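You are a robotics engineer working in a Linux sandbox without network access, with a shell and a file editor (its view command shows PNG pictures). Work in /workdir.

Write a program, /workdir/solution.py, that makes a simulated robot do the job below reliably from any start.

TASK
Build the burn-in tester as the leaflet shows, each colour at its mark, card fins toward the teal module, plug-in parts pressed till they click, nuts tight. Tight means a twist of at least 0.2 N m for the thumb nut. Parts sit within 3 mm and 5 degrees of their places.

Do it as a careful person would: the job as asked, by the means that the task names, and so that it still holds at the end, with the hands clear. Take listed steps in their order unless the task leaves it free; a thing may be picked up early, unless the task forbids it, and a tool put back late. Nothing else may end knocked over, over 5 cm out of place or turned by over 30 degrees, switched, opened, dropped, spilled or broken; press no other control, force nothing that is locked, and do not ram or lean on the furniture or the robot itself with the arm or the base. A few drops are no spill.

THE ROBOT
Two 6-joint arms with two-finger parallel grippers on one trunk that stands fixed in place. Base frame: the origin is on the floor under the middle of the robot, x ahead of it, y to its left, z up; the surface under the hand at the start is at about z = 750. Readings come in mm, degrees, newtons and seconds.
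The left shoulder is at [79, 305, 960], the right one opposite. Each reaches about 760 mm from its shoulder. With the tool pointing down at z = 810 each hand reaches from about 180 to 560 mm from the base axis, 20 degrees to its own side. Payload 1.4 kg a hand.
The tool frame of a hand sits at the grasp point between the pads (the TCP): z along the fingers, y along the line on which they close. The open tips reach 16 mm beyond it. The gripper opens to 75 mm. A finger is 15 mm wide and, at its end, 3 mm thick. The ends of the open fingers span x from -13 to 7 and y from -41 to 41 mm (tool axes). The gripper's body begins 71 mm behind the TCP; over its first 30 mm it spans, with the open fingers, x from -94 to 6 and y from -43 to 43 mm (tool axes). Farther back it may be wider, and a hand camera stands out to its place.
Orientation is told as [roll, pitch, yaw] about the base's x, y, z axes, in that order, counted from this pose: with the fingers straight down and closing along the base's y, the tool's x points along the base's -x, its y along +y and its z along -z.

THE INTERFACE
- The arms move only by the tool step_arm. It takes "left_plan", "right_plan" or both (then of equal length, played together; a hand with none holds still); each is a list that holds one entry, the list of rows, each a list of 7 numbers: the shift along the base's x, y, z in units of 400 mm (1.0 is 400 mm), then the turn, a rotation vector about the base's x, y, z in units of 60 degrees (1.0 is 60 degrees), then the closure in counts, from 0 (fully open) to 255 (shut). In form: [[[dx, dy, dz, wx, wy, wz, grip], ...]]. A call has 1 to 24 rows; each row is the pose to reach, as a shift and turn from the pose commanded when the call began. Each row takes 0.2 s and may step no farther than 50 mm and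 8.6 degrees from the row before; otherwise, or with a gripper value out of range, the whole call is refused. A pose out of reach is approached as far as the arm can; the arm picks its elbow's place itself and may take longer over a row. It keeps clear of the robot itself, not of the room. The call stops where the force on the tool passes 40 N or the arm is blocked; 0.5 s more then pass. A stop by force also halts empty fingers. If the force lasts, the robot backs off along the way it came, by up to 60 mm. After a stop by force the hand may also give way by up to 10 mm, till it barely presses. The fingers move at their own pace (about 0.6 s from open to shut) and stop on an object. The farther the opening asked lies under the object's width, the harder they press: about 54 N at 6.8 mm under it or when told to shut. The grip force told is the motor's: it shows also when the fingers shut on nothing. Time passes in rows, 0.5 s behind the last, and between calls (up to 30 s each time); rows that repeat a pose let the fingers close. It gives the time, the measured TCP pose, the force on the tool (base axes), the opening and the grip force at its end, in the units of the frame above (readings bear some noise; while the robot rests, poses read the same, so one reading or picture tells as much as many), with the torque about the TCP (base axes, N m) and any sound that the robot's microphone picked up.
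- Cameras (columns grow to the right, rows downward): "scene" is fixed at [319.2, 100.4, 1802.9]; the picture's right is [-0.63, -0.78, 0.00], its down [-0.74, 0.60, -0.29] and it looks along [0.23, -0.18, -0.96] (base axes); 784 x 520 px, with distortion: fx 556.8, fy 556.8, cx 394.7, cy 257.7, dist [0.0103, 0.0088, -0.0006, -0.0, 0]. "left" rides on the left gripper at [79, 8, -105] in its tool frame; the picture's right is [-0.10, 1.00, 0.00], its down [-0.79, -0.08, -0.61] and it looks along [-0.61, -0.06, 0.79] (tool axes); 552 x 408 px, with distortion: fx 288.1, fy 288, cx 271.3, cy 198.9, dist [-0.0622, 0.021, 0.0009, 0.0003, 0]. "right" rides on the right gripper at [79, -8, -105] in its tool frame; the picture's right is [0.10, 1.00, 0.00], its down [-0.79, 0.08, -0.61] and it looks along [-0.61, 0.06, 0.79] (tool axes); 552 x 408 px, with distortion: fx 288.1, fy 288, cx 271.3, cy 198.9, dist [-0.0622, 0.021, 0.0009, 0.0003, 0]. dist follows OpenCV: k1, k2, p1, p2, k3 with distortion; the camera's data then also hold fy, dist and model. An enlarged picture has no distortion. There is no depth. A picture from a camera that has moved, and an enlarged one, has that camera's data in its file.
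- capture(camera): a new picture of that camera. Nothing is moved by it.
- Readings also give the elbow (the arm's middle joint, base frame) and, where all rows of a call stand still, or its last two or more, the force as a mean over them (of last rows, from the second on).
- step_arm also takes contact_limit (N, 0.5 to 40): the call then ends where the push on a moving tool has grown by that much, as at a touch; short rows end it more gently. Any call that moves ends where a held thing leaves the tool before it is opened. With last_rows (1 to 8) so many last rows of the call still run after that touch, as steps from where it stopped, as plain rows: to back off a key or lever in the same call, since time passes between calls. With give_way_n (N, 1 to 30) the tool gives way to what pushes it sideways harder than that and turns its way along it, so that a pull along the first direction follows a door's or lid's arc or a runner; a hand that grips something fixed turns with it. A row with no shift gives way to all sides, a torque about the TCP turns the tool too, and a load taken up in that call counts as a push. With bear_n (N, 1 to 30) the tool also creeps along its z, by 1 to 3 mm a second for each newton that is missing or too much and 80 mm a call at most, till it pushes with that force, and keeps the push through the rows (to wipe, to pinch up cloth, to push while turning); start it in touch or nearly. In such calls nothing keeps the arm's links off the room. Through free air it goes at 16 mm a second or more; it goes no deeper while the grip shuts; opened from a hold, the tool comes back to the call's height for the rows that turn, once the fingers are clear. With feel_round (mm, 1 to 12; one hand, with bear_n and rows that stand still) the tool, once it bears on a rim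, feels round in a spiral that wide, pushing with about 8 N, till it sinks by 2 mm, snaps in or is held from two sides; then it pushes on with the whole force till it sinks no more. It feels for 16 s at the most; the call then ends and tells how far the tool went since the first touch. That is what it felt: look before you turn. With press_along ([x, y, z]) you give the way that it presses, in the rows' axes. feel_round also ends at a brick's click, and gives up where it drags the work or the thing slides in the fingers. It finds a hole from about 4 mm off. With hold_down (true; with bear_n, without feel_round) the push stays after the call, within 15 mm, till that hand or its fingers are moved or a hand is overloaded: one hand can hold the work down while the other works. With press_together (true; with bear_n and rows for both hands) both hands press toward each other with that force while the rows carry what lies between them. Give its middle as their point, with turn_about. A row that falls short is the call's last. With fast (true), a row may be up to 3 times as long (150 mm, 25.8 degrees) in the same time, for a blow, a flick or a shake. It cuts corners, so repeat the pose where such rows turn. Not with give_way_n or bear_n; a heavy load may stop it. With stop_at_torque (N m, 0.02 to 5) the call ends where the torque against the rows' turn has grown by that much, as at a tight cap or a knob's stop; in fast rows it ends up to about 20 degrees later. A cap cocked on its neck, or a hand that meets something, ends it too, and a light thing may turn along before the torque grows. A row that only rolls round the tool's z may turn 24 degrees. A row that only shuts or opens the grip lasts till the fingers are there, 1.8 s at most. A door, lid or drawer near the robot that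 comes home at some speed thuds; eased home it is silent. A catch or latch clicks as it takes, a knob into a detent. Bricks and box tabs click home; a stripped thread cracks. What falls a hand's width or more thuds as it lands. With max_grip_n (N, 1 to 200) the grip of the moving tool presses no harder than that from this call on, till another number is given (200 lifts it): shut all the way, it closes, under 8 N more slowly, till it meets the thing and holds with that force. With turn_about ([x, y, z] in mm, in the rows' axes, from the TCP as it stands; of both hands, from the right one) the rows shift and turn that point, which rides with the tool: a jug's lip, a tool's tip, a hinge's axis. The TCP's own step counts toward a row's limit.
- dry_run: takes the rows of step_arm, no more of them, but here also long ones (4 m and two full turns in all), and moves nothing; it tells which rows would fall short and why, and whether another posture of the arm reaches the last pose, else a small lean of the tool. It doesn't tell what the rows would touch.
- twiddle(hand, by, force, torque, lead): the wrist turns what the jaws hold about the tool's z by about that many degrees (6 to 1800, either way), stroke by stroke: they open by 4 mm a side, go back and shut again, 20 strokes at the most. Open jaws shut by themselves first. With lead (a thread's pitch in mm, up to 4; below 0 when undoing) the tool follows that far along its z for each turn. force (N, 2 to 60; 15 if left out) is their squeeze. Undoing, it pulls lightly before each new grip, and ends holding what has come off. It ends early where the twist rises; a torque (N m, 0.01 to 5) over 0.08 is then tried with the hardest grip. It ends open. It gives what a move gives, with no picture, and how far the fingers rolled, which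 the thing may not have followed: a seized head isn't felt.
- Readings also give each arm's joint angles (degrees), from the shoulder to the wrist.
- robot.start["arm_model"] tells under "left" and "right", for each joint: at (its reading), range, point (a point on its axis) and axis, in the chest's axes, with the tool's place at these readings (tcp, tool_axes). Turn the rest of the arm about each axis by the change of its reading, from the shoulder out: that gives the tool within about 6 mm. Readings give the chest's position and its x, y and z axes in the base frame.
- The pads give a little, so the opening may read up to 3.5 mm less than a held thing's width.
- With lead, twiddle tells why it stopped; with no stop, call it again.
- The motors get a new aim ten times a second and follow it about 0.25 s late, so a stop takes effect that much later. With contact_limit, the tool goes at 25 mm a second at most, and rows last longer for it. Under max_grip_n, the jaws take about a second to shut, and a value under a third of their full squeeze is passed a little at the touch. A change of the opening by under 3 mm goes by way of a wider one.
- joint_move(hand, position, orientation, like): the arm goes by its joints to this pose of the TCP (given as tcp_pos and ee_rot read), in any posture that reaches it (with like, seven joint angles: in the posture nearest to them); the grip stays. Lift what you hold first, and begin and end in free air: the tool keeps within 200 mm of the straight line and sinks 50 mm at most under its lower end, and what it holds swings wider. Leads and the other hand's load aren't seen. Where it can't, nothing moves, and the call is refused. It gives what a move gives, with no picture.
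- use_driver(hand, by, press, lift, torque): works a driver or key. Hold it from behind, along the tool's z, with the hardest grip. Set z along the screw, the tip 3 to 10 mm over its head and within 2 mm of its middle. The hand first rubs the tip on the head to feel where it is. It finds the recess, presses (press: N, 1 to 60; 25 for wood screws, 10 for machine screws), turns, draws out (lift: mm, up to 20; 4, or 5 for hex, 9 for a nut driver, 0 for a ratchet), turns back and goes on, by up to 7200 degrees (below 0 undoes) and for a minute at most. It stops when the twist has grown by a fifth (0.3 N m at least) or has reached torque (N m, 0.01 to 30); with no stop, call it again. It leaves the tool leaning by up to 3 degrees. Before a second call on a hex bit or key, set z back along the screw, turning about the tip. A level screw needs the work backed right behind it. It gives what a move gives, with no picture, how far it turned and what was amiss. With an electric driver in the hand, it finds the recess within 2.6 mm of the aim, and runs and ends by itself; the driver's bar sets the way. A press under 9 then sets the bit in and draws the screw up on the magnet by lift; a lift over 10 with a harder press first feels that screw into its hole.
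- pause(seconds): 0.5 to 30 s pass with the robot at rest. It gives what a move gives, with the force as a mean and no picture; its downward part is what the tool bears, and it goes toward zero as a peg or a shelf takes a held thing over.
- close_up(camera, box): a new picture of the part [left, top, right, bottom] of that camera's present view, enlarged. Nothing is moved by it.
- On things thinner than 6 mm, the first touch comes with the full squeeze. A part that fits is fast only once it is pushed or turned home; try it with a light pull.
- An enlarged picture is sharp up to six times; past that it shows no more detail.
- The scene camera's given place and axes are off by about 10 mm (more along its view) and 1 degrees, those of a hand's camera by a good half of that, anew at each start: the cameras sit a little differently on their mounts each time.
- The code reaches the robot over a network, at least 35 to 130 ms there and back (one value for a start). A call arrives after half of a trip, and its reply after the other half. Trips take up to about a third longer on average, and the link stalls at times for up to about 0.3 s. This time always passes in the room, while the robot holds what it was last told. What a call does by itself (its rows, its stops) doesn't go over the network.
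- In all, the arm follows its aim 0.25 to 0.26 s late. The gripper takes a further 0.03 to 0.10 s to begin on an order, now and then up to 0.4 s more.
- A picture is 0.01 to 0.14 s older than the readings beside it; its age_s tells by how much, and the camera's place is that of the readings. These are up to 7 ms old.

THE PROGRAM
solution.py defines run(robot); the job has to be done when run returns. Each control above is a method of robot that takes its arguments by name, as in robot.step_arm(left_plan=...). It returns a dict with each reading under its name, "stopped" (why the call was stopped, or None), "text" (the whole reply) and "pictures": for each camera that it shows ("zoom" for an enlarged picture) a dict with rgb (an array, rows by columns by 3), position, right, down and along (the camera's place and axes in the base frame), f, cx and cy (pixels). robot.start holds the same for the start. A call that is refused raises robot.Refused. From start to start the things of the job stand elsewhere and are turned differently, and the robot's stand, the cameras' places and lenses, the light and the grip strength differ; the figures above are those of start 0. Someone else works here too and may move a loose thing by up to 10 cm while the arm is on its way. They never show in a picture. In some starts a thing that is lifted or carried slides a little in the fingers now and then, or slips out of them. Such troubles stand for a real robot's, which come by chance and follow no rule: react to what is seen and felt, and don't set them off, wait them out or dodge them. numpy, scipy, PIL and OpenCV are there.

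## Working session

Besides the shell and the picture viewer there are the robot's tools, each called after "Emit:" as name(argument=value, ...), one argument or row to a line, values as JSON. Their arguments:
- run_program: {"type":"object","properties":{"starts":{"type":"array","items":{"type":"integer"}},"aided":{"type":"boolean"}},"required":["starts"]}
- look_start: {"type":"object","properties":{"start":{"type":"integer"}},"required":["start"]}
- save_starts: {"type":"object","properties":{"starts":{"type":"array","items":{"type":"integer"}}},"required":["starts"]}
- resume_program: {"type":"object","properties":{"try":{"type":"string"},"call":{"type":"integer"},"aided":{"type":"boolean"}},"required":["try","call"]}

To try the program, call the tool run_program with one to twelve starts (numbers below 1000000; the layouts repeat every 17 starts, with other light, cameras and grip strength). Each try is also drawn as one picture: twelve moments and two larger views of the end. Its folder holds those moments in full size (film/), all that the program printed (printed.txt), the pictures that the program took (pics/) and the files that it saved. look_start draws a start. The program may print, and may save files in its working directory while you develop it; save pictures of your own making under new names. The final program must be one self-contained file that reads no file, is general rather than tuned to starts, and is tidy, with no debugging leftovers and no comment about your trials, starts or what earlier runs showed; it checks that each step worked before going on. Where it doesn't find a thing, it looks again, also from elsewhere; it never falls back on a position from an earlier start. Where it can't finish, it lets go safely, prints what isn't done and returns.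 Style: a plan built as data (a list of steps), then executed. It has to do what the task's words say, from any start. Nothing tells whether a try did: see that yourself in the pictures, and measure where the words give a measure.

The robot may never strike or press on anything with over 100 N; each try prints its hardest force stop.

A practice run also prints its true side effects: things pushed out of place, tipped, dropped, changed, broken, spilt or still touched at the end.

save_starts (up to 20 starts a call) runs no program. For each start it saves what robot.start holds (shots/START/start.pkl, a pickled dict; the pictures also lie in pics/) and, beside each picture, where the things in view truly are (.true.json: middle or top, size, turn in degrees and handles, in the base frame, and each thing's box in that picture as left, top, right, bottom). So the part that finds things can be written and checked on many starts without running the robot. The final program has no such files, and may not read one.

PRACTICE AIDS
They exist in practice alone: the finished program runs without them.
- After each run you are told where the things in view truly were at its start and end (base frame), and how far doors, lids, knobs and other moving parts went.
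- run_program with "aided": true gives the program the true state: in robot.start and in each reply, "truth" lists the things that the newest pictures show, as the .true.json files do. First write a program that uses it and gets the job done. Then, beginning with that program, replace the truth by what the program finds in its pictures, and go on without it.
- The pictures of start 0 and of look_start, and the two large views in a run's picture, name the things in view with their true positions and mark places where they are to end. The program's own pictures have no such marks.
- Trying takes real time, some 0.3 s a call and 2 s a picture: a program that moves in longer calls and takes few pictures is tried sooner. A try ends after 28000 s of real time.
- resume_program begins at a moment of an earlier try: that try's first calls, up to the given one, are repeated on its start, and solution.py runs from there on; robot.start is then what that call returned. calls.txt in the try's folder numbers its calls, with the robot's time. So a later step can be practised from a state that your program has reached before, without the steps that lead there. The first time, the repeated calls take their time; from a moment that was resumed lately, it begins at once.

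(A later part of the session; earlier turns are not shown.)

```bash
cd /workdir; cat src/a_geom.py src/d_kin.py src/e_hand.py src/f_arm.py
```

```text
"""Builds the burn-in tester with two arms, a scene camera and two hand cameras.

Lengths are in mm, angles in degrees, poses are 4 x 4 matrices.
"""
import heapq
from collections import namedtuple
from itertools import permutations
from operator import itemgetter

import cv2
import numpy as np
from scipy.spatial.transform import Rotation

cv2.setNumThreads(1)

# ---------------------------------------------------------------- poses

TABLE = 750.0
X, Y, Z = np.eye(3)
DOWN = np.diag([-1.0, 1.0, -1.0])
CUBE = np.mgrid[-1:2:2, -1:2:2, -1:2:2].reshape(3, -1).T


def rot(vector):
    return cv2.Rodrigues(np.radians(np.asarray(vector, float)))[0]


def rotvec(matrix):
    return np.degrees(Rotation.from_matrix(matrix[:3, :3]).as_rotvec())


def pose(place=(0, 0, 0), turn=None):
    out = np.eye(4)
    out[:3, 3] = place
    if turn is not None:
        out[:3, :3] = turn
    return out


def flat(x, y, yaw=0.0, z=TABLE):
    return pose((x, y, z), rot(Z * yaw))


def turned(p, yaw):
    return p @ pose(turn=rot(Z * yaw))


def inv(p):
    return pose(-p[:3, :3].T @ p[:3, 3], p[:3, :3].T)


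def apply(p, points):
    return np.asarray(points, float) @ p[:3, :3].T + p[:3, 3]


def shifted(p, shift):
    return pose(p[:3, 3] + shift, p[:3, :3])


def nudged(p, twist):
    """The pose after a shift and a turn about its own origin, both in the outer axes."""
    return pose(p[:3, 3] + twist[:3], rot(twist[3:]) @ p[:3, :3])


def between(a, b):
    """The twist that nudges a into b."""
    return np.r_[b[:3, 3] - a[:3, 3], rotvec(b[:3, :3] @ a[:3, :3].T)]


def steps(a, b, count):
    """So many evenly spaced poses that lead from a to b."""
    twist = between(a, b)
    return [nudged(a, twist * (k + 1) / count) for k in range(count)]


def yaw_of(p):
    return np.degrees(np.arctan2(p[1, 0] - p[0, 1], p[0, 0] + p[1, 1]))


def lean_of(p):
    return np.degrees(np.arccos(np.clip(p[2, 2], -1, 1)))


def upright(p, height=0.0):
    """The pose without its lean, kept in place at that height."""
    return pose(apply(p, Z * height) - Z * height, rot(Z * yaw_of(p)))


def wrap(angle, period=360.0):
    return (angle + period / 2) % period - period / 2


def norm(v):
    return float(np.linalg.norm(v))


def lever(axes, point):
    """The twist about a point that unit shifts along and turns about the axes of a pose make."""
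    out = np.kron(np.eye(2), axes[:3, :3])
    out[:3, 3:] = np.radians(np.cross(axes[:3, :3].T, point - axes[:3, 3])).T
    return out


def scatter(spread, place=None, axes=None):
    """The covariance of a pose that is uncertain by spread along and about its own or the given axes."""
    root = np.diag(np.maximum(spread, 0.01))
    if place is not None:
        root = lever(place if axes is None else axes, place[:3, 3]) @ root
    return root @ root.T


def aim(yaw, tilt):
    """Tool axes with a level closing line and the fingers tilted away from the hand camera."""
    return rot(Z * yaw) @ rot(-Y * tilt) @ DOWN


# ---------------------------------------------------------------- kinematics

JOINTS = [0, 1, 3, 4, 5, 6]


class Chain:
    """Forward and closed-form inverse kinematics of one arm."""

    def __init__(self, model, chest):
        self.at = np.array(model['at'])[JOINTS]
        self.range = np.array(model['range'])[JOINTS]
        self.points = np.array(model['point'])[JOINTS] + chest
        self.axes = np.array(model['axis'])[JOINTS]
        self.axes /= np.linalg.norm(self.axes, axis=1)[:, None]
        u, _, v = np.linalg.svd(np.array(model['tool_axes']).T)
        self.tool = pose(np.array(model['tcp']) + chest, u @ v)
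        tool, points, axes = self.forward([0, 0, 90, 0, 90, 0])
        self.base, self.shoulder = points[0, :2], np.array([points[1, 0] - points[0, 0], points[1, 2]])
        self.upper = points[2, 2] - points[1, 2]
        forearm = (points[3] - points[2])[[0, 2]]
        self.lower, self.kink = norm(forearm), np.degrees(np.arctan2(forearm[1], forearm[0]))
        self.wrist = points[4, 0] - points[3, 0]
        self.wrist_in_tool = apply(inv(tool), (points[4, 0], points[3, 1], points[3, 2]))
        self.signs = np.sign([axes[0, 2], axes[4, 2], axes[5, 0]])

    def forward(self, angles):
        """The tool's pose, and a point on and the direction of each joint's axis."""
        turn, shift = np.eye(3), np.zeros(3)
        points, axes = np.zeros((2, 6, 3))
        for i in range(6):
            points[i], axes[i] = turn @ self.points[i] + shift, turn @ self.axes[i]
            turn = turn @ rot(self.axes[i] * (angles[i] - self.at[i]))
            shift = points[i] - turn @ self.points[i]
        return pose(shift, turn) @ self.tool, points, axes

    def wrist_angles(self, tool):
        """Heading of the arm's plane, and the tool's pitch, swing and roll relative to it."""
        centre = apply(tool, self.wrist_in_tool)
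        heading = np.degrees(np.arctan2(centre[1] - self.base[1], centre[0] - self.base[0]))
        local = rot(-Z * heading) @ tool[:3, :3]
        pitch = np.degrees(np.arctan2(-local[2, 2], local[0, 2]))
        swing = np.degrees(np.arcsin(np.clip(local[1, 2], -1, 1)))
        rest = rot(-Z * swing) @ rot(-Y * pitch) @ local
        return heading, pitch, swing, np.degrees(np.arctan2(rest[2, 1], rest[1, 1]))

    def polar(self, tool):
        """Radius, bearing and height of the TCP about the shoulder, then the wrist's angles."""
        dx, dy = tool[:2, 3] - self.base
        return np.array([np.hypot(dx, dy), np.arctan2(dy, dx), tool[2, 3], *self.wrist_angles(tool)])

    def from_polar(self, values):
        radius, bearing, height, heading, pitch, swing, roll = values
        turn = rot(Z * heading) @ rot(Y * pitch) @ rot(Z * swing) @ rot(X * roll) @ rot(Y * 90)
        return pose((*(self.base + radius * np.array([np.cos(bearing), np.sin(bearing)])), height), turn)

    def margin(self, angles):
        return 4 * min((angles - self.range[:, 0]).min(), (self.range[:, 1] - angles).min())

    def inverse(self, tool):
        """Joint angles, and the room left (mm of stretch or of joint travel; negative: unreachable)."""
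        centre = apply(tool, self.wrist_in_tool)
        heading, pitch, swing, roll = self.wrist_angles(tool)
        out = norm(centre[:2] - self.base) - self.shoulder[0] - self.wrist * np.cos(np.radians(pitch))
        up = centre[2] - self.shoulder[1] + self.wrist * np.sin(np.radians(pitch))
        span = np.hypot(out, up)
        bend = np.arccos(np.clip((span ** 2 - self.upper ** 2 - self.lower ** 2) / (2 * self.upper * self.lower), -1, 1))
        lift = np.degrees(np.arctan2(out, up) - np.arctan2(self.lower * np.sin(bend), self.upper + self.lower * np.cos(bend)))
        elbow = np.degrees(bend) + self.kink
        angles = np.array([heading * self.signs[0], lift, elbow, pitch - lift - elbow + 90,
                           90 + swing * self.signs[1], roll * self.signs[2]])
        return angles, min(self.upper + self.lower - span, self.margin(angles))

    def jacobian(self, angles, point=None):
        """Twist of the tool (at point) for one degree of each joint."""
        tool, points, axes = self.forward(angles)
        point = tool[:3, 3] if point is None else point
        return np.r_[np.radians(np.cross(axes, point - points)).T, axes.T]



# ---------------------------------------------------------------- the gripper

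OPEN, TIP = 75.0, 16.0
PAD = np.array([0.0, 0.0, 8.0])
FINGER = np.array([(16, -4, 2.5), (3, -15.5, 5.2), (-8, -26, 7.3), (-27, -45, 15), (-45, -72, 22.7), (-52, -94, 26),
                   (-66, -94, 30)])  # z, far x, thickness
FINGER_OUTLINE = (((6, 3.46, 13.5), (6, 7.08, -5.9), 24, 1), ((6, 8.08, -10.9), (6, 22.66, -45), 14, 1),
                  ((6, 0.7, 15.8), (6, 1.5, 15.8), 6, 1), ((-4.74, 0, 15), (-15.5, 0, 2.77), 14, -1),
                  ((-17.5, 0, 0.27), (-32.8, 0, -25), 10, -1))


def finger_sections(gap, side, heights):
    """Corners of one finger's cross-sections, in the tool's frame."""
    far, thick = (np.interp(heights, FINGER[::-1, 0], FINGER[::-1, k]) for k in (1, 2))
    return np.array([[(x, side * (gap / 2 + y), z) for x in (a, 6) for y in (0, t)] for z, a, t in zip(heights, far, thick)])


def gripper_outlines(gap):
    """Convex pieces of the gripper that the hand camera sees."""
    pieces = [np.array([(x, y, z) for x in (-94, 7) for y in (-gap / 2 - 36, gap / 2 + 36) for z in (-62, -100)])]
    for side in (1, -1):
        sections = finger_sections(gap, side, FINGER[:, 0])
        pieces += [sections[k:k + 2].reshape(-1, 3) for k in range(len(sections) - 1)]
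    return pieces


def gripper_points(gap, camera):
    """Points over the fingers, the body, the wrist and the hand camera, in the tool's frame."""
    points = []
    for side in (1, -1):
        for a, b, c, d in finger_sections(gap, side, np.r_[16:-10:-4, -12:-66:-5]):
            count = int((c[0] - a[0]) / 5) + 2
            points += [np.linspace(a, c, count), np.linspace(b, d, count), np.linspace(a, b, 5)[1:-1], [(c + d) / 2]]
    wide = max(43, gap / 2 + 30)
    points.append(np.mgrid[-94:6:15j, -wide:wide:15j, -64:-101:2j].reshape(3, -1).T)
    ring = 38 * np.array([(np.cos(a), np.sin(a), 0) for a in np.arange(16) * np.pi / 8])
    points += [ring + (-44, 0, z) for z in (-120, -150, -180, -210, -250)]
    lens = camera[:3, 3] - 10 * camera[:3, 2]
    points += [apply(camera, np.mgrid[-13:13:4j, -13:13:4j, -24:2:4j].reshape(3, -1).T), np.linspace(lens, (-10, 0, -125), 12)]
    return np.concatenate(points)


def clearance(points, bodies):
    """The least distance from the points to the table and the bodies; negative inside them."""
    least = points[:, 2].min() - TABLE
    for shape, place in bodies:
        local = apply(inv(place), points)
        near = local[np.all((local > shape.low - 25) & (local < shape.high + 25), axis=1)][:, None]
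        if len(near):
            outside = np.maximum(shape.lo - near, near - shape.hi)
            least = min(least, (np.linalg.norm(np.maximum(outside, 0), axis=2) + np.minimum(outside.max(2), 0)).min())
    return float(least)


class FingerEdges(Edges):
    """The dark fingers' outline against what lies behind them."""

    def __init__(self, view, place):
        points, ways = [], []
        for side in (1, -1):
            for a, b, count, sense in FINGER_OUTLINE[:5 if view.gap > 60 else 3]:
                a, b = (np.add(p, (0, view.gap / 2, 0)) * (1, side, 1) for p in (a, b))
                points.append(np.linspace(a, b, count))
                ways.append(np.tile((b - a) / norm(b - a) * side * sense, (count, 1)))
        points, ways = np.concatenate(points), np.concatenate(ways)
        keep = view.sees(view.project(apply(place, points)), 6)
        self.view, self.points, self.ways, self.count = view, points[keep], ways[keep], int(keep.sum())
        self.painted, self.step = np.ones(self.count, bool), np.full((self.count, 3), 100.0)
        self.swelling = np.zeros(self.count)

    def learn_colours(self, place):
        """The fingers are darker than nearly everything, so the nominal step stays."""


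class Fingers:
    @staticmethod
    def edges(view, place, others):
        return FingerEdges(view, place)


# ---------------------------------------------------------------- one arm

BASE, OFFSETS, MOUNT, SLACK = slice(0, 6), slice(6, 12), slice(12, 18), slice(18, 24)
SAFE_HEIGHT = TABLE + 122
STAND = (192.0, 868.0)  # a hand camera has to be farther ahead or higher than this
STRIDE = 38.0
FRICTION = np.array([0.17, 0.35, 0.27, 0.25, 0.28, 0.22])  # degrees by which a moving joint trails its command
STIFFNESS = np.array([1400, 1400, 1400, 180, 180, 180])  # N mm per degree
ERROR_SPREAD = np.r_[3, 3, 4, 0.2, 0.2, 0.2, 1, 2, 3, 4, 4, 4, 2, 2, 2, 0.8, 0.8, 0.8, 0.8, 0.8, 0.8, 0.15, 0.15, 0.15]


class Trouble(Exception):
    """A step did not work out."""


class Arm:
    """One arm and its camera. Its pose is that of the real fingers: the reading plus the estimated errors."""

    def __init__(self, robot, side):
        self.robot, self.side = robot, side
        self.chain = Chain(robot.start['arm_model'][side], np.array([0, 0, 960.0]))
        self.errors = np.zeros(len(ERROR_SPREAD))
        self.travelled, self.clicks = 0.0, 0
        self.adrift = False  # after a call was cut short, the commanded pose is only roughly known
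        self.reading = None
        self.take(robot.start)
        self.command, (self.aimed, self.lead, self.bias) = self.reading, np.zeros((3, 6))
        self.opening, self.held, self.grasp, self.gripped, self.in_hand = self.gap, None, None, None, None
        self.lens = View(robot.start['pictures'][side])
        self.given_camera = inv(self.reading) @ self.lens.pose
        self.camera = self.given_camera

    def take(self, reply):
        turn = Rotation.from_euler('xyz', reply[self.side + '_ee_rot'], degrees=True).as_matrix()
        before, self.reading = self.reading, pose(reply[self.side + '_tcp_pos'], turn @ DOWN)
        if before is not None:
            self.travelled += norm(between(before, self.reading) * (1, 1, 1, 3, 3, 3))
        self.gap = reply[self.side + '_finger_gap']
        self.force = np.array(reply[self.side + '_contact_force'])
        self.torque = np.array(reply[self.side + '_torque'])
        self.text = reply.get('text', '')
        self.stopped = reply.get('stopped')
        self.clicks += 'snap' in self.text

    def _base(self):
        return nudged(pose((*self.chain.base, 960)), self.errors[BASE]) @ pose((*-self.chain.base, -960))

    def _bent(self, tool, offsets):
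        angles = self.chain.inverse(tool)[0]
        return self.chain.forward(angles + offsets)[0] @ inv(self.chain.forward(angles)[0]) @ tool

    def real(self, reading):
        tool = self._base() @ self._bent(reading, self.errors[OFFSETS]) @ nudged(np.eye(4), self.errors[MOUNT])
        return nudged(tool, self.errors[SLACK])

    def nominal(self, tool):
        """The pose that a faultless arm would have at the joint angles of this real pose."""
        return inv(self._base()) @ nudged(tool, -self.errors[SLACK]) @ inv(nudged(np.eye(4), self.errors[MOUNT]))

    def reading_for(self, tool):
        return self._bent(self.nominal(tool), -self.errors[OFFSETS])

    @property
    def pose(self):
        return self.real(self.reading)

    def room(self, tool):
        """How far the pose is from the limits of the arm's stretch, of its joints and of the robot's stand."""
        angles, room = self.chain.inverse(self.nominal(tool))
        if room < 0:
            return room
        angles = angles - self.errors[OFFSETS]
        lens = apply(self.chain.forward(angles)[0], self.given_camera[:3, 3])
        return min(room, self.chain.margin(angles), 2 * (lens[[0, 2]] - STAND).max())

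    def outlines(self):
        """Convex pieces that hold the hand and the arm's links."""
        joints = self.chain.forward(self.chain.inverse(self.reading)[0])[1]
        return [apply(self.pose, gripper_points(self.gap, self.camera)),
                *((joints[link, None] + 48 * CUBE).reshape(-1, 3) for link in ([1, 2], [2, 3], [3, 5]))]

    def sensitivity(self, point):
        """How the hand's pose, taken about a point, changes with each of the errors."""
        tool, angles = self.pose, self.chain.inverse(self.reading)[0] + self.errors[OFFSETS]
        return np.hstack([lever(pose((*self.chain.base, 960)), point), self.chain.jacobian(angles, point),
                          lever(tool, point), lever(pose(tool[:3, 3]), point)])

    def commands(self, path, stride, turn=7.0, bearing=(0, 0, 0)):
        """Poses to command that lead through the path in spite of the joints' friction, bearing with a force."""
        last, commands = self.reading, []
        self.aimed = self.chain.inverse(last)[0]
        for goal in map(self.reading_for, path):
            twist = between(last, goal)
            count = max(1, int(np.ceil(max(norm(twist[:3]) / stride, norm(twist[3:]) / turn))))
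            for row in steps(last, goal, count):
                angles = self.chain.inverse(row)[0]
                self.lead, self.aimed = np.clip(self.lead + 2 * (angles - self.aimed), -FRICTION, FRICTION), angles
                commands.append(self.strained(row, bearing))
            last = goal
        return commands

    def strained(self, reading, force):
        """The command under which the soft joints, held at the reading, bear on the pads with the force."""
        levers = self.chain.jacobian(self.chain.inverse(reading)[0], apply(reading, PAD))[:3]
        return self._bent(reading, self.bias + self.lead + np.degrees(levers.T @ force) / STIFFNESS)

    def miss(self):
        return self.aimed - self.chain.inverse(self.reading)[0]

    def stretched(self):
        """True where the elbow is so straight that the pose tells little about its angle."""
        return self.chain.inverse(self.reading)[0][2] < 75

    def learn_bias(self):
        """Takes the miss of a move through free air into later commands."""
        if self.adrift:
            log('  resync', between(self.strained(self.reading, np.zeros(3)), self.command))
            self.command, self.adrift = self.strained(self.reading, np.zeros(3)), self.stretched()
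        elif np.abs(self.miss()).max() < 1.5:
            self.bias = np.clip(self.bias + 0.6 * self.miss(), -1.2, 1.2)

    def encode(self, commands):
        closure = float(np.clip(255 * (1 - self.opening / OPEN), 0, 255))
        return [[[*map(float, between(self.command, c) / (400, 400, 400, 60, 60, 60)), closure] for c in commands]]

    def move(self, *path, stride=STRIDE, free=True, force=None, **options):
        """Follows the path in straight lines and ends bearing with the force; false if cut short."""
        if force is None:
            return move_together({self: path}, stride, free, **options)
        commands = self.commands(path, stride)
        return play({self: commands + steps(commands[-1], self.strained(self.reading_for(path[-1]), force), 2)}, **options)

    def push(self, force, goal=None):
        reading = self.reading if goal is None else self.reading_for(goal)
        rows = steps(self.command, self.strained(reading, force), 3)
        done = play({self: rows})
        if not done and not self.stopped:
            self.command = rows[1]
        return done

    def twist(self, torque):
        """Adds so much torque about the upright, in N m, to what the hand bears with."""
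        axes = self.chain.jacobian(self.chain.inverse(self.command)[0])[5]
        return play({self: steps(self.command, self._bent(self.command, 1000 * torque * axes / STIFFNESS), 2)})

    def roll(self, path, opening, turn, bearing=(0, 0, 0), **options):
        """Opens or shuts the fingers, then follows a path that mainly turns, by so many degrees a row."""
        self.opening = opening
        return play({self: [self.command, *self.commands(path, STRIDE, turn + 2, bearing)]}, fast=turn > 7, **options)

    def relax(self):
        """Takes the strain off the hand where it is."""
        self.lead = np.zeros(6)
        self.push(np.zeros(3))

    def grip(self, opening, **options):
        self.opening = opening
        return play({self: [self.command]}, **options)

    def grips(self, width):
        return -3.5 < self.gap - width < 1.5

    def sweep(self, start, goal):
        """Poses from start to goal that swing round the shoulder with evenly turning wrist joints."""
        ends = np.array([self.chain.polar(p) for p in (start, goal)])
        change, twist = ends[1] - ends[0], between(start, goal)
        count = 1 + int(max(norm(twist[:3]) / 33, norm(twist[3:]) / 6, np.abs(change[3:]).max() / 7))
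        return [self.chain.from_polar(ends[0] + change * (k + 1) / count) for k in range(count)]

    def inward(self, place):
        """The level direction from a place toward the shoulder."""
        return np.r_[self.chain.base - place[:2, 3], 0] / norm(self.chain.base - place[:2, 3])

    def eased(self, tool, room=10):
        """The pose tipped, or else drawn in, as little as it takes to lie well within reach."""
        inward = self.inward(tool)
        for draw in range(0, 200, 15):
            for tip in sorted(range(-30, 31, 2), key=abs):
                eased = nudged(tool, np.r_[draw * inward, tip * np.cross(Z, inward)])
                if self.room(eased) >= room:
                    return eased
        return tool

    def raised(self, tool):
        """The pose lifted till the hand and what it holds clear everything on the bench."""
        points = gripper_points(max(self.opening, self.gap), self.camera)
        if self.held:
            points = np.r_[points, apply(self.in_hand, self.held.shape.corners)]
        eased = tool
        for _ in range(3):
            lift = SAFE_HEIGHT - apply(eased, points)[:, 2].min()
            tool = shifted(tool, Z * max(0.0, lift))
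            eased = self.eased(tool)
        return eased

    def travel(self, goal):
        """Up, across and down to the goal."""
        start, end = self.raised(self.pose), self.raised(goal)
        if not self.move(start, *map(self.raised, self.sweep(start, end)), end, goal):
            raise Trouble(f'the {self.side} arm was stopped on its way')
        if np.abs(self.miss()).max() > 1.5 and not self.stretched():
            self.adrift = True
            self.learn_bias()
            self.move(goal)

    def settle(self, goal, way, within=0.8, tries=3):
        """Arrives at the goal in short steps along the way, and again from there if it misses."""
        for _ in range(tries):
            self.move(shifted(goal, -way), shifted(goal, -way / 2), stride=10)
            self.move(goal)
            if norm(between(self.pose, goal)[:3] * (1, 1, 0.4)) < within:
                break

    def look(self, points=None, zoom=3.0):
        """A picture from the hand camera, enlarged round the points, with the gripper blanked out."""
        if points is None:
            picture = self.robot.capture(camera=self.side)['pictures'][self.side]
        else:
            self.lens.pose = self.pose @ self.camera
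            picture = enlarge(self.robot, self.side, self.lens, points, zoom)
        view = View(picture)
        self.reading = view.pose @ inv(self.given_camera)
        view.pose, view.gap = self.camera, self.gap
        view.blank(gripper_outlines(self.gap))
        view.pose = self.pose @ self.camera
        return view

    def find_fingers(self):
        """Measures where the camera sits by the fingers' outline at two openings; true if it matched."""
        views, self.camera = [], self.given_camera
        for opening in (40.0, OPEN):
            self.grip(opening)
            view = self.look(apply(self.pose, [(6, y, z) for y in (-62, 62) for z in (-25, 30)]))
            view.pose, view.blind = self.given_camera, view.blind * 0
            views.insert(0, view)
        fits = [fit_shape(views[::turn], Fingers, np.eye(4), scatter((10, 10, 10, 0.4, 0.3, 0.4)), (), 60, (12, 8, 5, 3, 2),
                          pose(depth * self.given_camera[:3, 2])) for turn in (1, -1) for depth in (0, -10, 10, -20, 20)]
        best = max(fits, key=lambda fit: fit.share)
        self.camera = inv(best.pose) @ self.given_camera
        log(self.side, 'fingers', best.share, between(np.eye(4), best.pose))
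        return best.share > 0.7


def play(commands, **options):
    """Sends each arm's commands, all arms together; false if a call was cut short."""
    rows = {arm: [] for arm in commands}
    for arm, poses in commands.items():
        for last, goal in zip([arm.command, *poses], poses):
            twist = between(last, goal)
            count = 1 + int(max(norm(twist[:3]) / 48, norm(twist[3:]) / 8.3) / (3 if options.get('fast') else 1))
            rows[arm] += steps(last, goal, count)
    count = max(map(len, rows.values()))
    for first in range(0, count, 24):
        parts = {arm: (r + r[-1:] * (count - len(r)))[first:first + 24] for arm, r in rows.items()}
        reply = next(iter(rows)).robot.step_arm(**{arm.side + '_plan': arm.encode(p) for arm, p in parts.items()}, **options)
        short = bool(reply['stopped']) or 'out of reach' in reply['text']
        for arm, part in parts.items():
            arm.take(reply)
            arm.command = arm.reading if short else part[-1]
            arm.adrift |= short
        if short:
            return False
    return True


def move_together(paths, stride=STRIDE, free=True, **options):
    """Leads each arm through its path; free says that nothing is touched on the way."""
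    arrived = play({arm: arm.commands(path, stride) for arm, path in paths.items()}, **options)
    for arm in paths if arrived and free else ():
        arm.learn_bias()
    return arrived


def enlarge(robot, camera, whole, points, zoom):
    """A close-up of the camera's whole view that holds the points, enlarged by zoom at the most."""
    size, pixels = whole.size, whole.project(points)
    low, high = np.clip(pixels.min(0), 0, size), np.clip(pixels.max(0), 0, size)
    half = size * np.clip(((high - low) / size).max(), 1 / zoom, 1) / 2
    middle = np.clip((low + high) / 2, half, size - half)
    return robot.close_up(camera=camera, box=[int(v) for v in (*(middle - half), *(middle + half))])['pictures']['zoom']
```

```bash
cd /workdir; cat src/c_models.py src/g_parts.py src/h_cell.py src/i_plan.py
```

```text
# ---------------------------------------------------------------- the kit

PCB, POST_TOP, STUD_TOP = 13.6, 79.6, 99.0
ROW = 26.0 * np.arange(2, -3, -1)
POSTS = ((12.0, 79.0), (12.0, -79.0))
KIT_PAINTS = {'module': ('grey', 'teal'), 'card': ('red', 'yellow', 'green', 'white', 'orange'),
              'fuse': ('purple', 'orange', 'orange', 'purple', 'orange')}
MARKS = {'module': [(-74.5, y, PCB) for y in (106, -106)], 'card': [(-24.8, y, 34.5) for y in ROW],
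         'fuse': [(-65.5, y, PCB) for y in ROW]}


def chassis_shape(marks):
    """Origin on the table under the middle, x toward the fan sockets; the marks run from +y to -y."""
    film = (PCB, PCB + 0.05)
    solids = [block('steel', 0, 0, 177, 258, (4, 13)), block('pcb', 0, 0, 172.6, 252, (13, PCB))]
    solids += [box('navy', x, (-64, 64), (PCB, 46.75)) for x in ((-24.7, -21.7), (46.3, 49.3))]
    for side, (x, y), mark in zip((1, -1), POSTS, marks['module']):
        solids += [rod('gold', 2, (end, side * 122, 0), 2.5, film) for end in (-82, 82)]
        solids += frame('black', 58, side * 106, 19, 25, 1.8, (PCB, 19.3))
        solids += frame('black', -45, side * 106, 45, 25, 2, (PCB, 19.1))
        solids += frame('navy', 71, side * 36, 22.2, 66.8, 2.7, (PCB, 29.5))
        solids += [rod('post', 2, (x, y, 0), 5.5, (PCB, POST_TOP)), rod('steel', 2, (x, y, 0), 2.8, (POST_TOP, STUD_TOP)),
                   block(mark, -74.5, side * 106, 6, 24, film)]
    for tooth in zip([*(ROW + 1.5), -64], [64, *(ROW - 1.5)]):
        solids += [box('navy', x, tooth, (PCB, 48.3)) for x in ((-21.7, -18), (42.3, 46.3))]
    for y, card, fuse in zip(ROW, marks['card'], marks['fuse']):
        solids += frame('black', 12, y, 53.3, 6.5, 2.2, (PCB, 20.7)) + frame('black', -57.7, y, 8.2, 22.1, 2.6, (PCB, 21.2))
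        solids += [rod(card, 0, (0, y, 34.5), 6, (-24.75, -24.7)), block(fuse, -65.5, y, 6, 16, film)]
    return Shape(solids)


def module_shape(paint):
    return Shape([block(paint, 0, 0, 52, 29.9, (5.5, 25.5)), block('black', 0, 0, 40, 20, (0, 5.5))], 1.5)


def relay_shape():
    return Shape([block('blue', 0, 0, 21, 27.9, (5.5, 33.5)), block('black', 0, 0, 14.2, 20.2, (0, 5.5))], 1.2)


def fan_shape():
    return Shape([block('black', 0, 0, 15, 60, (0, 60))], 1.5)


def card_shape(paint):
    """The fins stand out toward -y."""
    return Shape([block(paint, 0, 0, 47.6, 11.7, (52.7, 64)), block('card', 0, 0, 66, 1.6, (7.5, 53.3)),
                  block('card', 0, 0, 48, 1.6, (0, 7.5)), box('grey', (-13, 13), (-7, -0.8), (20, 43.4))], 1.5)


def fuse_shape(paint):
    return Shape([block(paint, 0, 0, 5.1, 18.8, (7.2, 19))] + [block('steel', 0, y, 0.8, 5.2, (0, 7.2)) for y in (-4.7, 4.7)], 0.8)


def bar_shape():
    return Shape([block('steel', 0, 0, 22, 180, (0, 9))] + [rod('hole', 2, (0, y, 0), 3.4, (9, 9.05)) for _, y in POSTS], 1.5)


def nut_shape():
    return Shape([rod('brass', 2, (0, 0, 0), 12.55, (4, 14)), rod('brass', 2, (0, 0, 0), 7, (0, 4)),
                  rod('hole', 2, (0, 0, 0), 3.5, (14, 14.05))], 1.0)


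def rack_shape():
    return Shape([block('black', 0, 0, 80, 170, (0, 4))]
                 + [s for k in range(-2, 3) for s in frame('black', 0, 32 * k, 73.4, 9, 3, (4, 20))])


def fan_tray_shape():
    return Shape([block('black', 0, 0, 44, 176, (0, 4))] + [s for y in (-48, 48) for s in frame('black', 0, y, 22, 67, 2.7, (4, 15))])


def fuse_strip_shape():
    return Shape([block('black', 0, 0, 30, 180, (0, 3.7))] + [block('black', 0, 36 * k, 8.6, 23, (3.7, 11.2)) for k in range(-2, 3)], 1.5)


def bar_rest_shape():
    return Shape([block('black', 0, 0, 36, 130, (0, 4))] + [block('black', 0, y, 28, 6, (4, 12)) for y in (-50, 50)])


# ---------------------------------------------------------------- things, grips and seats

PRESSES = (9, 15, 21)  # N, one after the other till a part clicks
TILTS = (0, 6, 12, 18, 21, 24, 30, 35, 40, 44, 48, 51, 54)

# yaw of the closing line from the thing's y, height of the gripped point, width there, spare opening,
# cost, how far the tips reach past the point, and by how much the closing line may slope
Grip = namedtuple('Grip', 'yaw height width spare cost depth cants', defaults=(0, 8, (0,)))

# the colours by which a thing is spotted (None: its own), the width and height of that patch and its reach from the thing's middle
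Cue = namedtuple('Cue', 'looks width height slack')

# entry is how far above its seat a part first meets the chassis
Kind = namedtuple('Kind', 'cue entry grips', defaults=(0, ()))
KINDS = {
    'chassis': Kind(Cue(['pcb'], 150, 14, 60)),
    'card rack': Kind(Cue(['dark'], 60, 20, 70)),
    'fan tray': Kind(Cue(['dark'], 45, 30, 70)),
    'fuse strip': Kind(Cue(['dark'], 30, 5, 80), 0, [Grip(90, 9, 8.6, 14, 0, 4)]),
    'bar rest': Kind(Cue(['dark', 'grey'], 30, 15, 80)),
    'module': Kind(Cue(None, 24, 20, 14), 5.5, [Grip(0, 16, 30, 16), Grip(90, 16, 52, 14, 12)]),
    'relay': Kind(Cue(None, 24, 28, 14), 5.5, [Grip(0, 22, 28, 16), Grip(90, 22, 21, 16)]),
    'fan': Kind(Cue(None, 30, 30, 30), 16, [Grip(0, 50, 60, 13), Grip(0, 57, 60, 13, 14), Grip(90, 50, 15, 16, 15)]),
    'card': Kind(Cue(None, 14, 10, 40), 25.8, [Grip(0, 58, 11.7, 12), Grip(90, 62.5, 47.6, 12, 40)]),
    'fuse': Kind(Cue(None, 10, 5, 14), 7.5, [Grip(90, 21, 5.1, 12), Grip(0, 21, 18.8, 10, 25)]),
    'bar': Kind(Cue(None, 22, 9, 80), 19.4, [Grip(90, 9.5, 22, 16), Grip(90, 4.5, 23, 7, 0, 6.5, (-21, -19, -16, 16, 19, 21)),
                                             Grip(90, 4.5, 23, 7, 40, 6.5, (-35, -31, -27, -24, 24, 27, 31, 35))]),
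    'nut': Kind(Cue(None, 24, 10, 14), 10.4, [Grip(0, 9, 24.5, 14, 0, 6, (0, -10, 10))])}


class Thing:
    """A rigid thing and where it is believed to be; slot is its pose in the frame of its holder, if it has one."""

    def __init__(self, kind, shape, holder=None, slot=(0, 0, 0)):
        self.kind, self.shape, self.pose, self.holder, self.slot = kind, shape, None, holder, pose(slot)
        self.cue, self.entry, self.grips = KINDS[kind]
        self.paint = PAINTS[shape.paint[0]]
        self.name = f'{self.paint} {kind}' if kind in KIT_PAINTS else kind
        self.turns, self.tilts = (range(0, 180, 15), (0,)) if kind == 'nut' else ((0,), TILTS)

    @property
    def body(self):
        return self.shape, self.pose

    def corners(self, margin=0.0):
        return apply(self.pose, self.shape.middle + CUBE * ((self.shape.high - self.shape.low) / 2 + margin))


def make_kit():
    """The chassis, the holders and the parts, in the order in which they are looked for."""
    rack, tray = Thing('card rack', rack_shape()), Thing('fan tray', fan_tray_shape())
    strip, rest = Thing('fuse strip', fuse_strip_shape()), Thing('bar rest', bar_rest_shape())
    kit = [Thing('chassis', chassis_shape(KIT_PAINTS)), rack, tray, strip, rest, Thing('bar', bar_shape(), rest, (0, 0, 12))]
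    kit += [Thing('card', card_shape(paint), rack, (0, 64 - 32 * k, 4)) for k, paint in enumerate(KIT_PAINTS['card'])]
    kit += [Thing('fuse', fuse_shape(paint), strip, (0, 72 - 36 * k, 4)) for k, paint in enumerate(KIT_PAINTS['fuse'])]
    kit += [Thing('module', module_shape(paint)) for paint in KIT_PAINTS['module']]
    for y in (48, -48):
        kit += [Thing('fan', fan_shape(), tray, (0, y, 4)), Thing('relay', relay_shape()), Thing('nut', nut_shape())]
    return kit


# the seats of each kind of part in the chassis' frame, from +y to -y, the kinds in the leaflet's order
SEATS = {'module': [(-45, y, PCB) for y in (106, -106)], 'relay': [(58, y, PCB) for y in (106, -106)],
         'fan': [(71, y, PCB) for y in (36, -36)], 'card': [(12, y, PCB + 1.4) for y in ROW],
         'fuse': [(-57.7, y, PCB + 0.4) for y in ROW], 'bar': [(12, 0, POST_TOP)],
         'nut': [(*post, POST_TOP + 9) for post in POSTS]}


# ---------------------------------------------------------------- the two arms, the cameras and the chassis

PARKED = {'left': pose((200, 400, 960), aim(10, 0)), 'right': pose((200, -360, 960), aim(-10, 0))}


class Cell:
    """Keeps the arms' errors and the chassis' place in one Kalman filter, fed by the hand cameras."""

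    def __init__(self, robot):
        self.robot = robot
        self.arms = {side: Arm(robot, side) for side in ('left', 'right')}
        self.things, self.marks, self.walls, self.front = make_kit(), dict(KIT_PAINTS), [], 0.0
        self.chassis = self.things[0]
        self.covariance = np.diag(np.r_[ERROR_SPREAD, ERROR_SPREAD, 15, 15, 1.5] ** 2)
        self.scene = View(robot.start['pictures']['scene'])
        self.given_scene = self.scene.pose

    def of_kind(self, kind):
        return [thing for thing in self.things if thing.kind == kind]

    def contents(self, holder):
        return [thing for thing in self.things if thing.holder is holder]

    def put(self, thing, place):
        """Notes where a thing is, and with it what stands in it."""
        thing.pose = place
        for part in self.contents(thing):
            part.pose = place @ part.slot

    def bodies(self, *left_out):
        return [t.body for t in self.things if t.pose is not None and t not in left_out]

    def obstacles(self, *left_out):
        return self.bodies(*left_out) + self.walls

    def park(self, *working):
        """Takes the arms out of the way, but for the working ones."""
        for side, arm in self.arms.items():
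            if arm not in working and norm(between(arm.pose, PARKED[side])[:3]) > 50:
                arm.travel(PARKED[side])

    def overview(self, points=None, zoom=6.0):
        """A picture from the scene camera, enlarged round the points, with the arms blanked out."""
        view = View(self.robot.capture(camera='scene')['pictures']['scene'] if points is None
                    else enlarge(self.robot, 'scene', self.scene, points, zoom))
        view.pose = self.scene.pose @ inv(self.given_scene) @ view.pose
        view.blank([piece for arm in self.arms.values() for piece in arm.outlines()])
        return view

    def loosen_chassis(self, shift, turn):
        self.covariance[-3:, -3:] += np.diag(np.square([shift, shift, turn]))

    def sight_chassis(self, arm, view):
        """Fits the chassis in a hand picture and updates the filter; the view's pose follows."""
        own = np.arange(24) + 24 * (arm.side == 'right')
        kept = np.ones(len(self.covariance))
        kept[own[SLACK]] = np.exp(-arm.travelled / 120) * (0.8 if arm.travelled > 1 else 1)
        self.covariance *= np.outer(kept, kept)
        self.covariance[own[SLACK], own[SLACK]] += (1 - kept[own[SLACK]] ** 2) * ERROR_SPREAD[SLACK] ** 2
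        arm.errors[SLACK] *= kept[own[SLACK]]
        arm.travelled, view.pose = 0.0, arm.pose @ arm.camera

        others = self.bodies(self.chassis) + ([(arm.held.shape, arm.pose @ arm.in_hand)] if arm.held else [])
        place = self.chassis.pose
        model = np.zeros((6, len(kept)))
        model[:, own], model[[0, 1, 5], [-3, -2, -1]] = -arm.sensitivity(place[:3, 3]), 1
        for slid in (0.0, 8.0):
            covariance = self.covariance + np.diag(np.r_[np.zeros(48), slid, slid, slid / 4] ** 2)
            expected = model @ covariance @ model.T
            fit = search_shape([view], self.chassis.shape, place, expected, others, good=0.7, tries=8)
            if fit.share < 0.55 or fit.count < 80:
                log(arm.side, 'chassis FAILED', fit.share, fit.count, between(place, fit.pose))
                continue
            noise = np.linalg.inv(fit.information + 1e-4 * np.eye(6)) + np.diag(np.square([0.15] * 3 + [0.06] * 3))
            surprise = between(place, fit.pose) @ np.linalg.solve(expected + noise, between(place, fit.pose))
            log(arm.side, 'chassis', fit.share, fit.count, between(place, fit.pose), surprise)
            if surprise < (80 if slid else 30):
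                break
        else:
            return False
        self.covariance = covariance
        seen = inv(view.pose) @ fit.pose
        start, change = (np.r_[self.arms['left'].errors, self.arms['right'].errors, place[:2, 3], yaw_of(place)],
                         np.zeros(len(kept)))
        for _ in range(3):
            model[:, own] = -arm.sensitivity(self.chassis.pose[:3, 3])
            gain = self.covariance @ model.T @ np.linalg.inv(model @ self.covariance @ model.T + noise)
            change = gain @ (between(self.chassis.pose, view.pose @ seen) + model @ change)
            state = start + change
            self.arms['left'].errors, self.arms['right'].errors = state[:24], state[24:48]
            self.put(self.chassis, flat(*state[48:]))
            view.pose = arm.pose @ arm.camera
        self.covariance -= gain @ model @ self.covariance
        self.covariance = (self.covariance + self.covariance.T) / 2
        return True


# ---------------------------------------------------------------- choosing grasps

STANDOFF = 55.0
DRAG = 65.0
PINCH = Grip(0, 8.4, 10, 8, 0, -6, (-64, 64))
WORK_X, WORK_Y = 398.0, -45.0  # where the chassis has to stand for upright hands to reach both studs
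STEEP_TILTS = (*TILTS, 58, 62, 66, 70)

# a pose of a part, how far it is lifted from there, by how much the fingers open there at the most,
# how hard it is pressed there and whether the closing line is levelled for it
Station = namedtuple('Station', 'pose lift spare press level', defaults=(25, OPEN, 0, False))


class Grasp:
    """A pose of the tool in the part's frame."""

    def __init__(self, arm, grip, turn, tilt, cant=0.0):
        self.arm, self.tilt, self.cant, self.width = arm, tilt, cant, grip.width
        self.opening = min(OPEN, grip.width + grip.spare)
        self.pose, self.level = (pose(Z * grip.height) @ pose(turn=rot(Z * (grip.yaw + turn)) @ rot(X * slope) @ aim(0, tilt))
                                 @ pose(Z * (grip.depth - TIP)) for slope in (cant, 0))
        self.cost = grip.cost + 0.5 * abs(tilt - 12) + abs(cant)

    def like(self, other):
        return self.arm is other.arm and norm(rotvec(self.pose @ inv(other.pose))) < 10


def grasps_of(part, arms, exact=True):
    """The grasps that are good for fitting the part or, if not exact, at least for moving it."""
    return [Grasp(arm, grip, turn + flip, tilt, cant) for arm in arms for grip in part.grips for turn in part.turns
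            for flip in (0, 180) for tilt in (part.tilts if exact else STEEP_TILTS)
            for cant in grip.cants if not (exact and cant)]


def reach_cost(arm, tool, station):
    """How hard it is for the arm to get to the tool's pose, to press there and to get away; infinite if it can't."""
    room = arm.room(tool)
    if room < 7 or min(arm.room(shifted(tool, Z * station.lift)), arm.room(tool @ pose(-Z * STANDOFF))) < 7:
        return np.inf
    pressing = arm.room(arm.real(arm.strained(arm.reading_for(tool), -Z * station.press))) if station.press else room
    return max(0.0, 35 - room) ** 2 / 25 + max(0.0, -pressing)


def crowding_cost(arm, tool, opening, bodies, least):
    """How near the gripper comes to other things there and on its way there; infinite if it hits them."""
    points = gripper_points(opening, arm.camera)
    tips = points[:, 2] > -12
    near = clearance(apply(tool, points[tips]), bodies)
    if near <= least:
        return np.inf
    far = clearance(np.r_[apply(tool, points[~tips]), apply(tool @ pose(-Z * STANDOFF), points)], bodies)
    return np.inf if far < 3 else 3 * max(0.0, 2.5 - near) + 2 * max(0.0, 10 - far)


def rank(grasps, stations, bodies):
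    """Cost and grasp, cheapest first, of those that work at every station."""
    queue = [(grasp.cost, k, 0) for k, grasp in enumerate(grasps)]
    heapq.heapify(queue)
    while queue:
        cost, k, checks = heapq.heappop(queue)
        grasp, station = grasps[k], stations[checks % len(stations)]
        tool = station.pose @ (grasp.level if station.level else grasp.pose)
        if checks == 2 * len(stations):
            yield cost, grasp
            continue
        if checks < len(stations):
            cost += reach_cost(grasp.arm, tool, station)
        else:
            opening = min(grasp.opening, grasp.width + station.spare)
            cost += crowding_cost(grasp.arm, tool, opening, bodies, -2.0 if grasp.cant else 0.3)
        if cost < np.inf:
            heapq.heappush(queue, (cost, k, checks + 1))


def best_grasp(grasps, stations, bodies):
    return next(rank(grasps, stations, bodies), (np.inf, None))


def workable(grasps, station, bodies, count):
    """The cheapest few grasps, unlike each other, that work at the station."""
    found = []
    for _, grasp in rank(grasps, [station], bodies):
        if not any(map(grasp.like, found)):
            found.append(grasp)
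        if len(found) == count:
            break
    return found


def free_spots(cell, part, near):
    """For each spot on the front of the bench, the nearest first, the part's poses that have room round them."""
    spots, bodies = np.mgrid[290:561:30, -430:351:30].reshape(2, -1).T, cell.obstacles(part)
    low, high = part.shape.low[:2] - 28, part.shape.high[:2] + 28
    footprint = np.mgrid[low[0]:high[0]:6j, low[1]:high[1]:12j, 10:11].reshape(3, -1).T
    for spot in sorted(spots, key=lambda spot: norm(spot - near)):
        places = [flat(*spot, yaw) for yaw in range(0, 360, 15)]
        yield [place for place in places if apply(place, footprint)[:, 0].min() > cell.front + 15
               and clearance(apply(place, footprint), bodies) > 8]


def plan_staging(cell, part, arms, goal):
    """A grasp that takes the part, and a place to set it down from which one of the arms takes it to the goal."""
    origin, bodies = Station(part.pose), cell.obstacles(part)
    firsts = workable(grasps_of(part, cell.arms.values(), False), origin, bodies, 4)
    seconds = workable(grasps_of(part, arms), goal, bodies, 8)
    if firsts and seconds:
        bases = [grasps[0].arm.chain.base for grasps in (firsts, seconds)]
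        for places in free_spots(cell, part, np.mean(bases, axis=0) * (0, 1) + (380, 0)):
            options = []
            for place in places:
                cost, first = best_grasp(firsts, [origin, Station(shifted(place, Z * 3), level=True)], bodies)
                if first:
                    options.append((cost + best_grasp(seconds, [Station(place), goal], bodies)[0], first, place))
            cost, first, place = min(options, key=itemgetter(0), default=(np.inf, None, None))
            if cost < np.inf:
                return first, place
    return None, None


def plan_dragging(cell, part):
    """A grasp on the near edge of a nut's rim, with the hand on its side for the sake of reach."""
    grasps = [Grasp(arm, PINCH, turn, 0, cant) for arm in cell.arms.values() for turn in range(0, 360, 4) for cant in PINCH.cants]
    for _, grasp in rank(grasps, [Station(part.pose, 12)], cell.obstacles(part)):
        way = [shifted(part.pose, DRAG * share * grasp.arm.inward(part.pose)) for share in (0.5, 1)]
        if best_grasp([grasp], [Station(place, 12) for place in way], cell.obstacles(part))[1]:
            return grasp
    return None


def find_lane(cell):
    """The least room on the roomiest way that brings the chassis to where both arms can work, and that way."""
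    chassis = cell.chassis
    (x, y), yaw = chassis.pose[:2, 3], yaw_of(chassis.pose)
    xs, ys = np.linspace(x, WORK_X, int(abs(x - WORK_X) / 10) + 2), y + np.arange(-120, 121, 4.0)
    points = np.concatenate([apply(t.pose, t.shape.points[::3]) for t in cell.things
                             if t.pose is not None and chassis not in (t, t.holder)])
    aside = np.abs(points[:, 1] - ys[:, None]) - chassis.shape.high[1]
    room = np.array([np.maximum(np.abs(points[:, 0] - x) - chassis.shape.high[0], aside).min(1) for x in xs])
    penalty = np.maximum(35 - room, 0) ** 2 / 10 + 20 * np.maximum(8 - room, 0) ** 2
    swerve = np.where(np.abs(ys - ys[:, None]) < 13, (ys - ys[:, None]) ** 2 / 8, np.inf)
    cost, origins = np.where(ys == y, 0, np.inf), []
    for row in penalty[1:]:
        origins.append((cost + swerve).argmin(1))
        cost = (cost + swerve).min(1) + row
    columns = [(cost + 4 * penalty[-1] + (ys - WORK_Y) ** 2 / 100).argmin()]
    for origin in origins[:0:-1]:
        columns.insert(0, origin[columns[0]])
    way = [flat(*stop) for stop in zip(xs[1:], ys[columns], np.linspace(yaw, 0, len(columns) + 1)[1:])]
    return room[np.arange(1, len(xs)), columns].min(), way
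```

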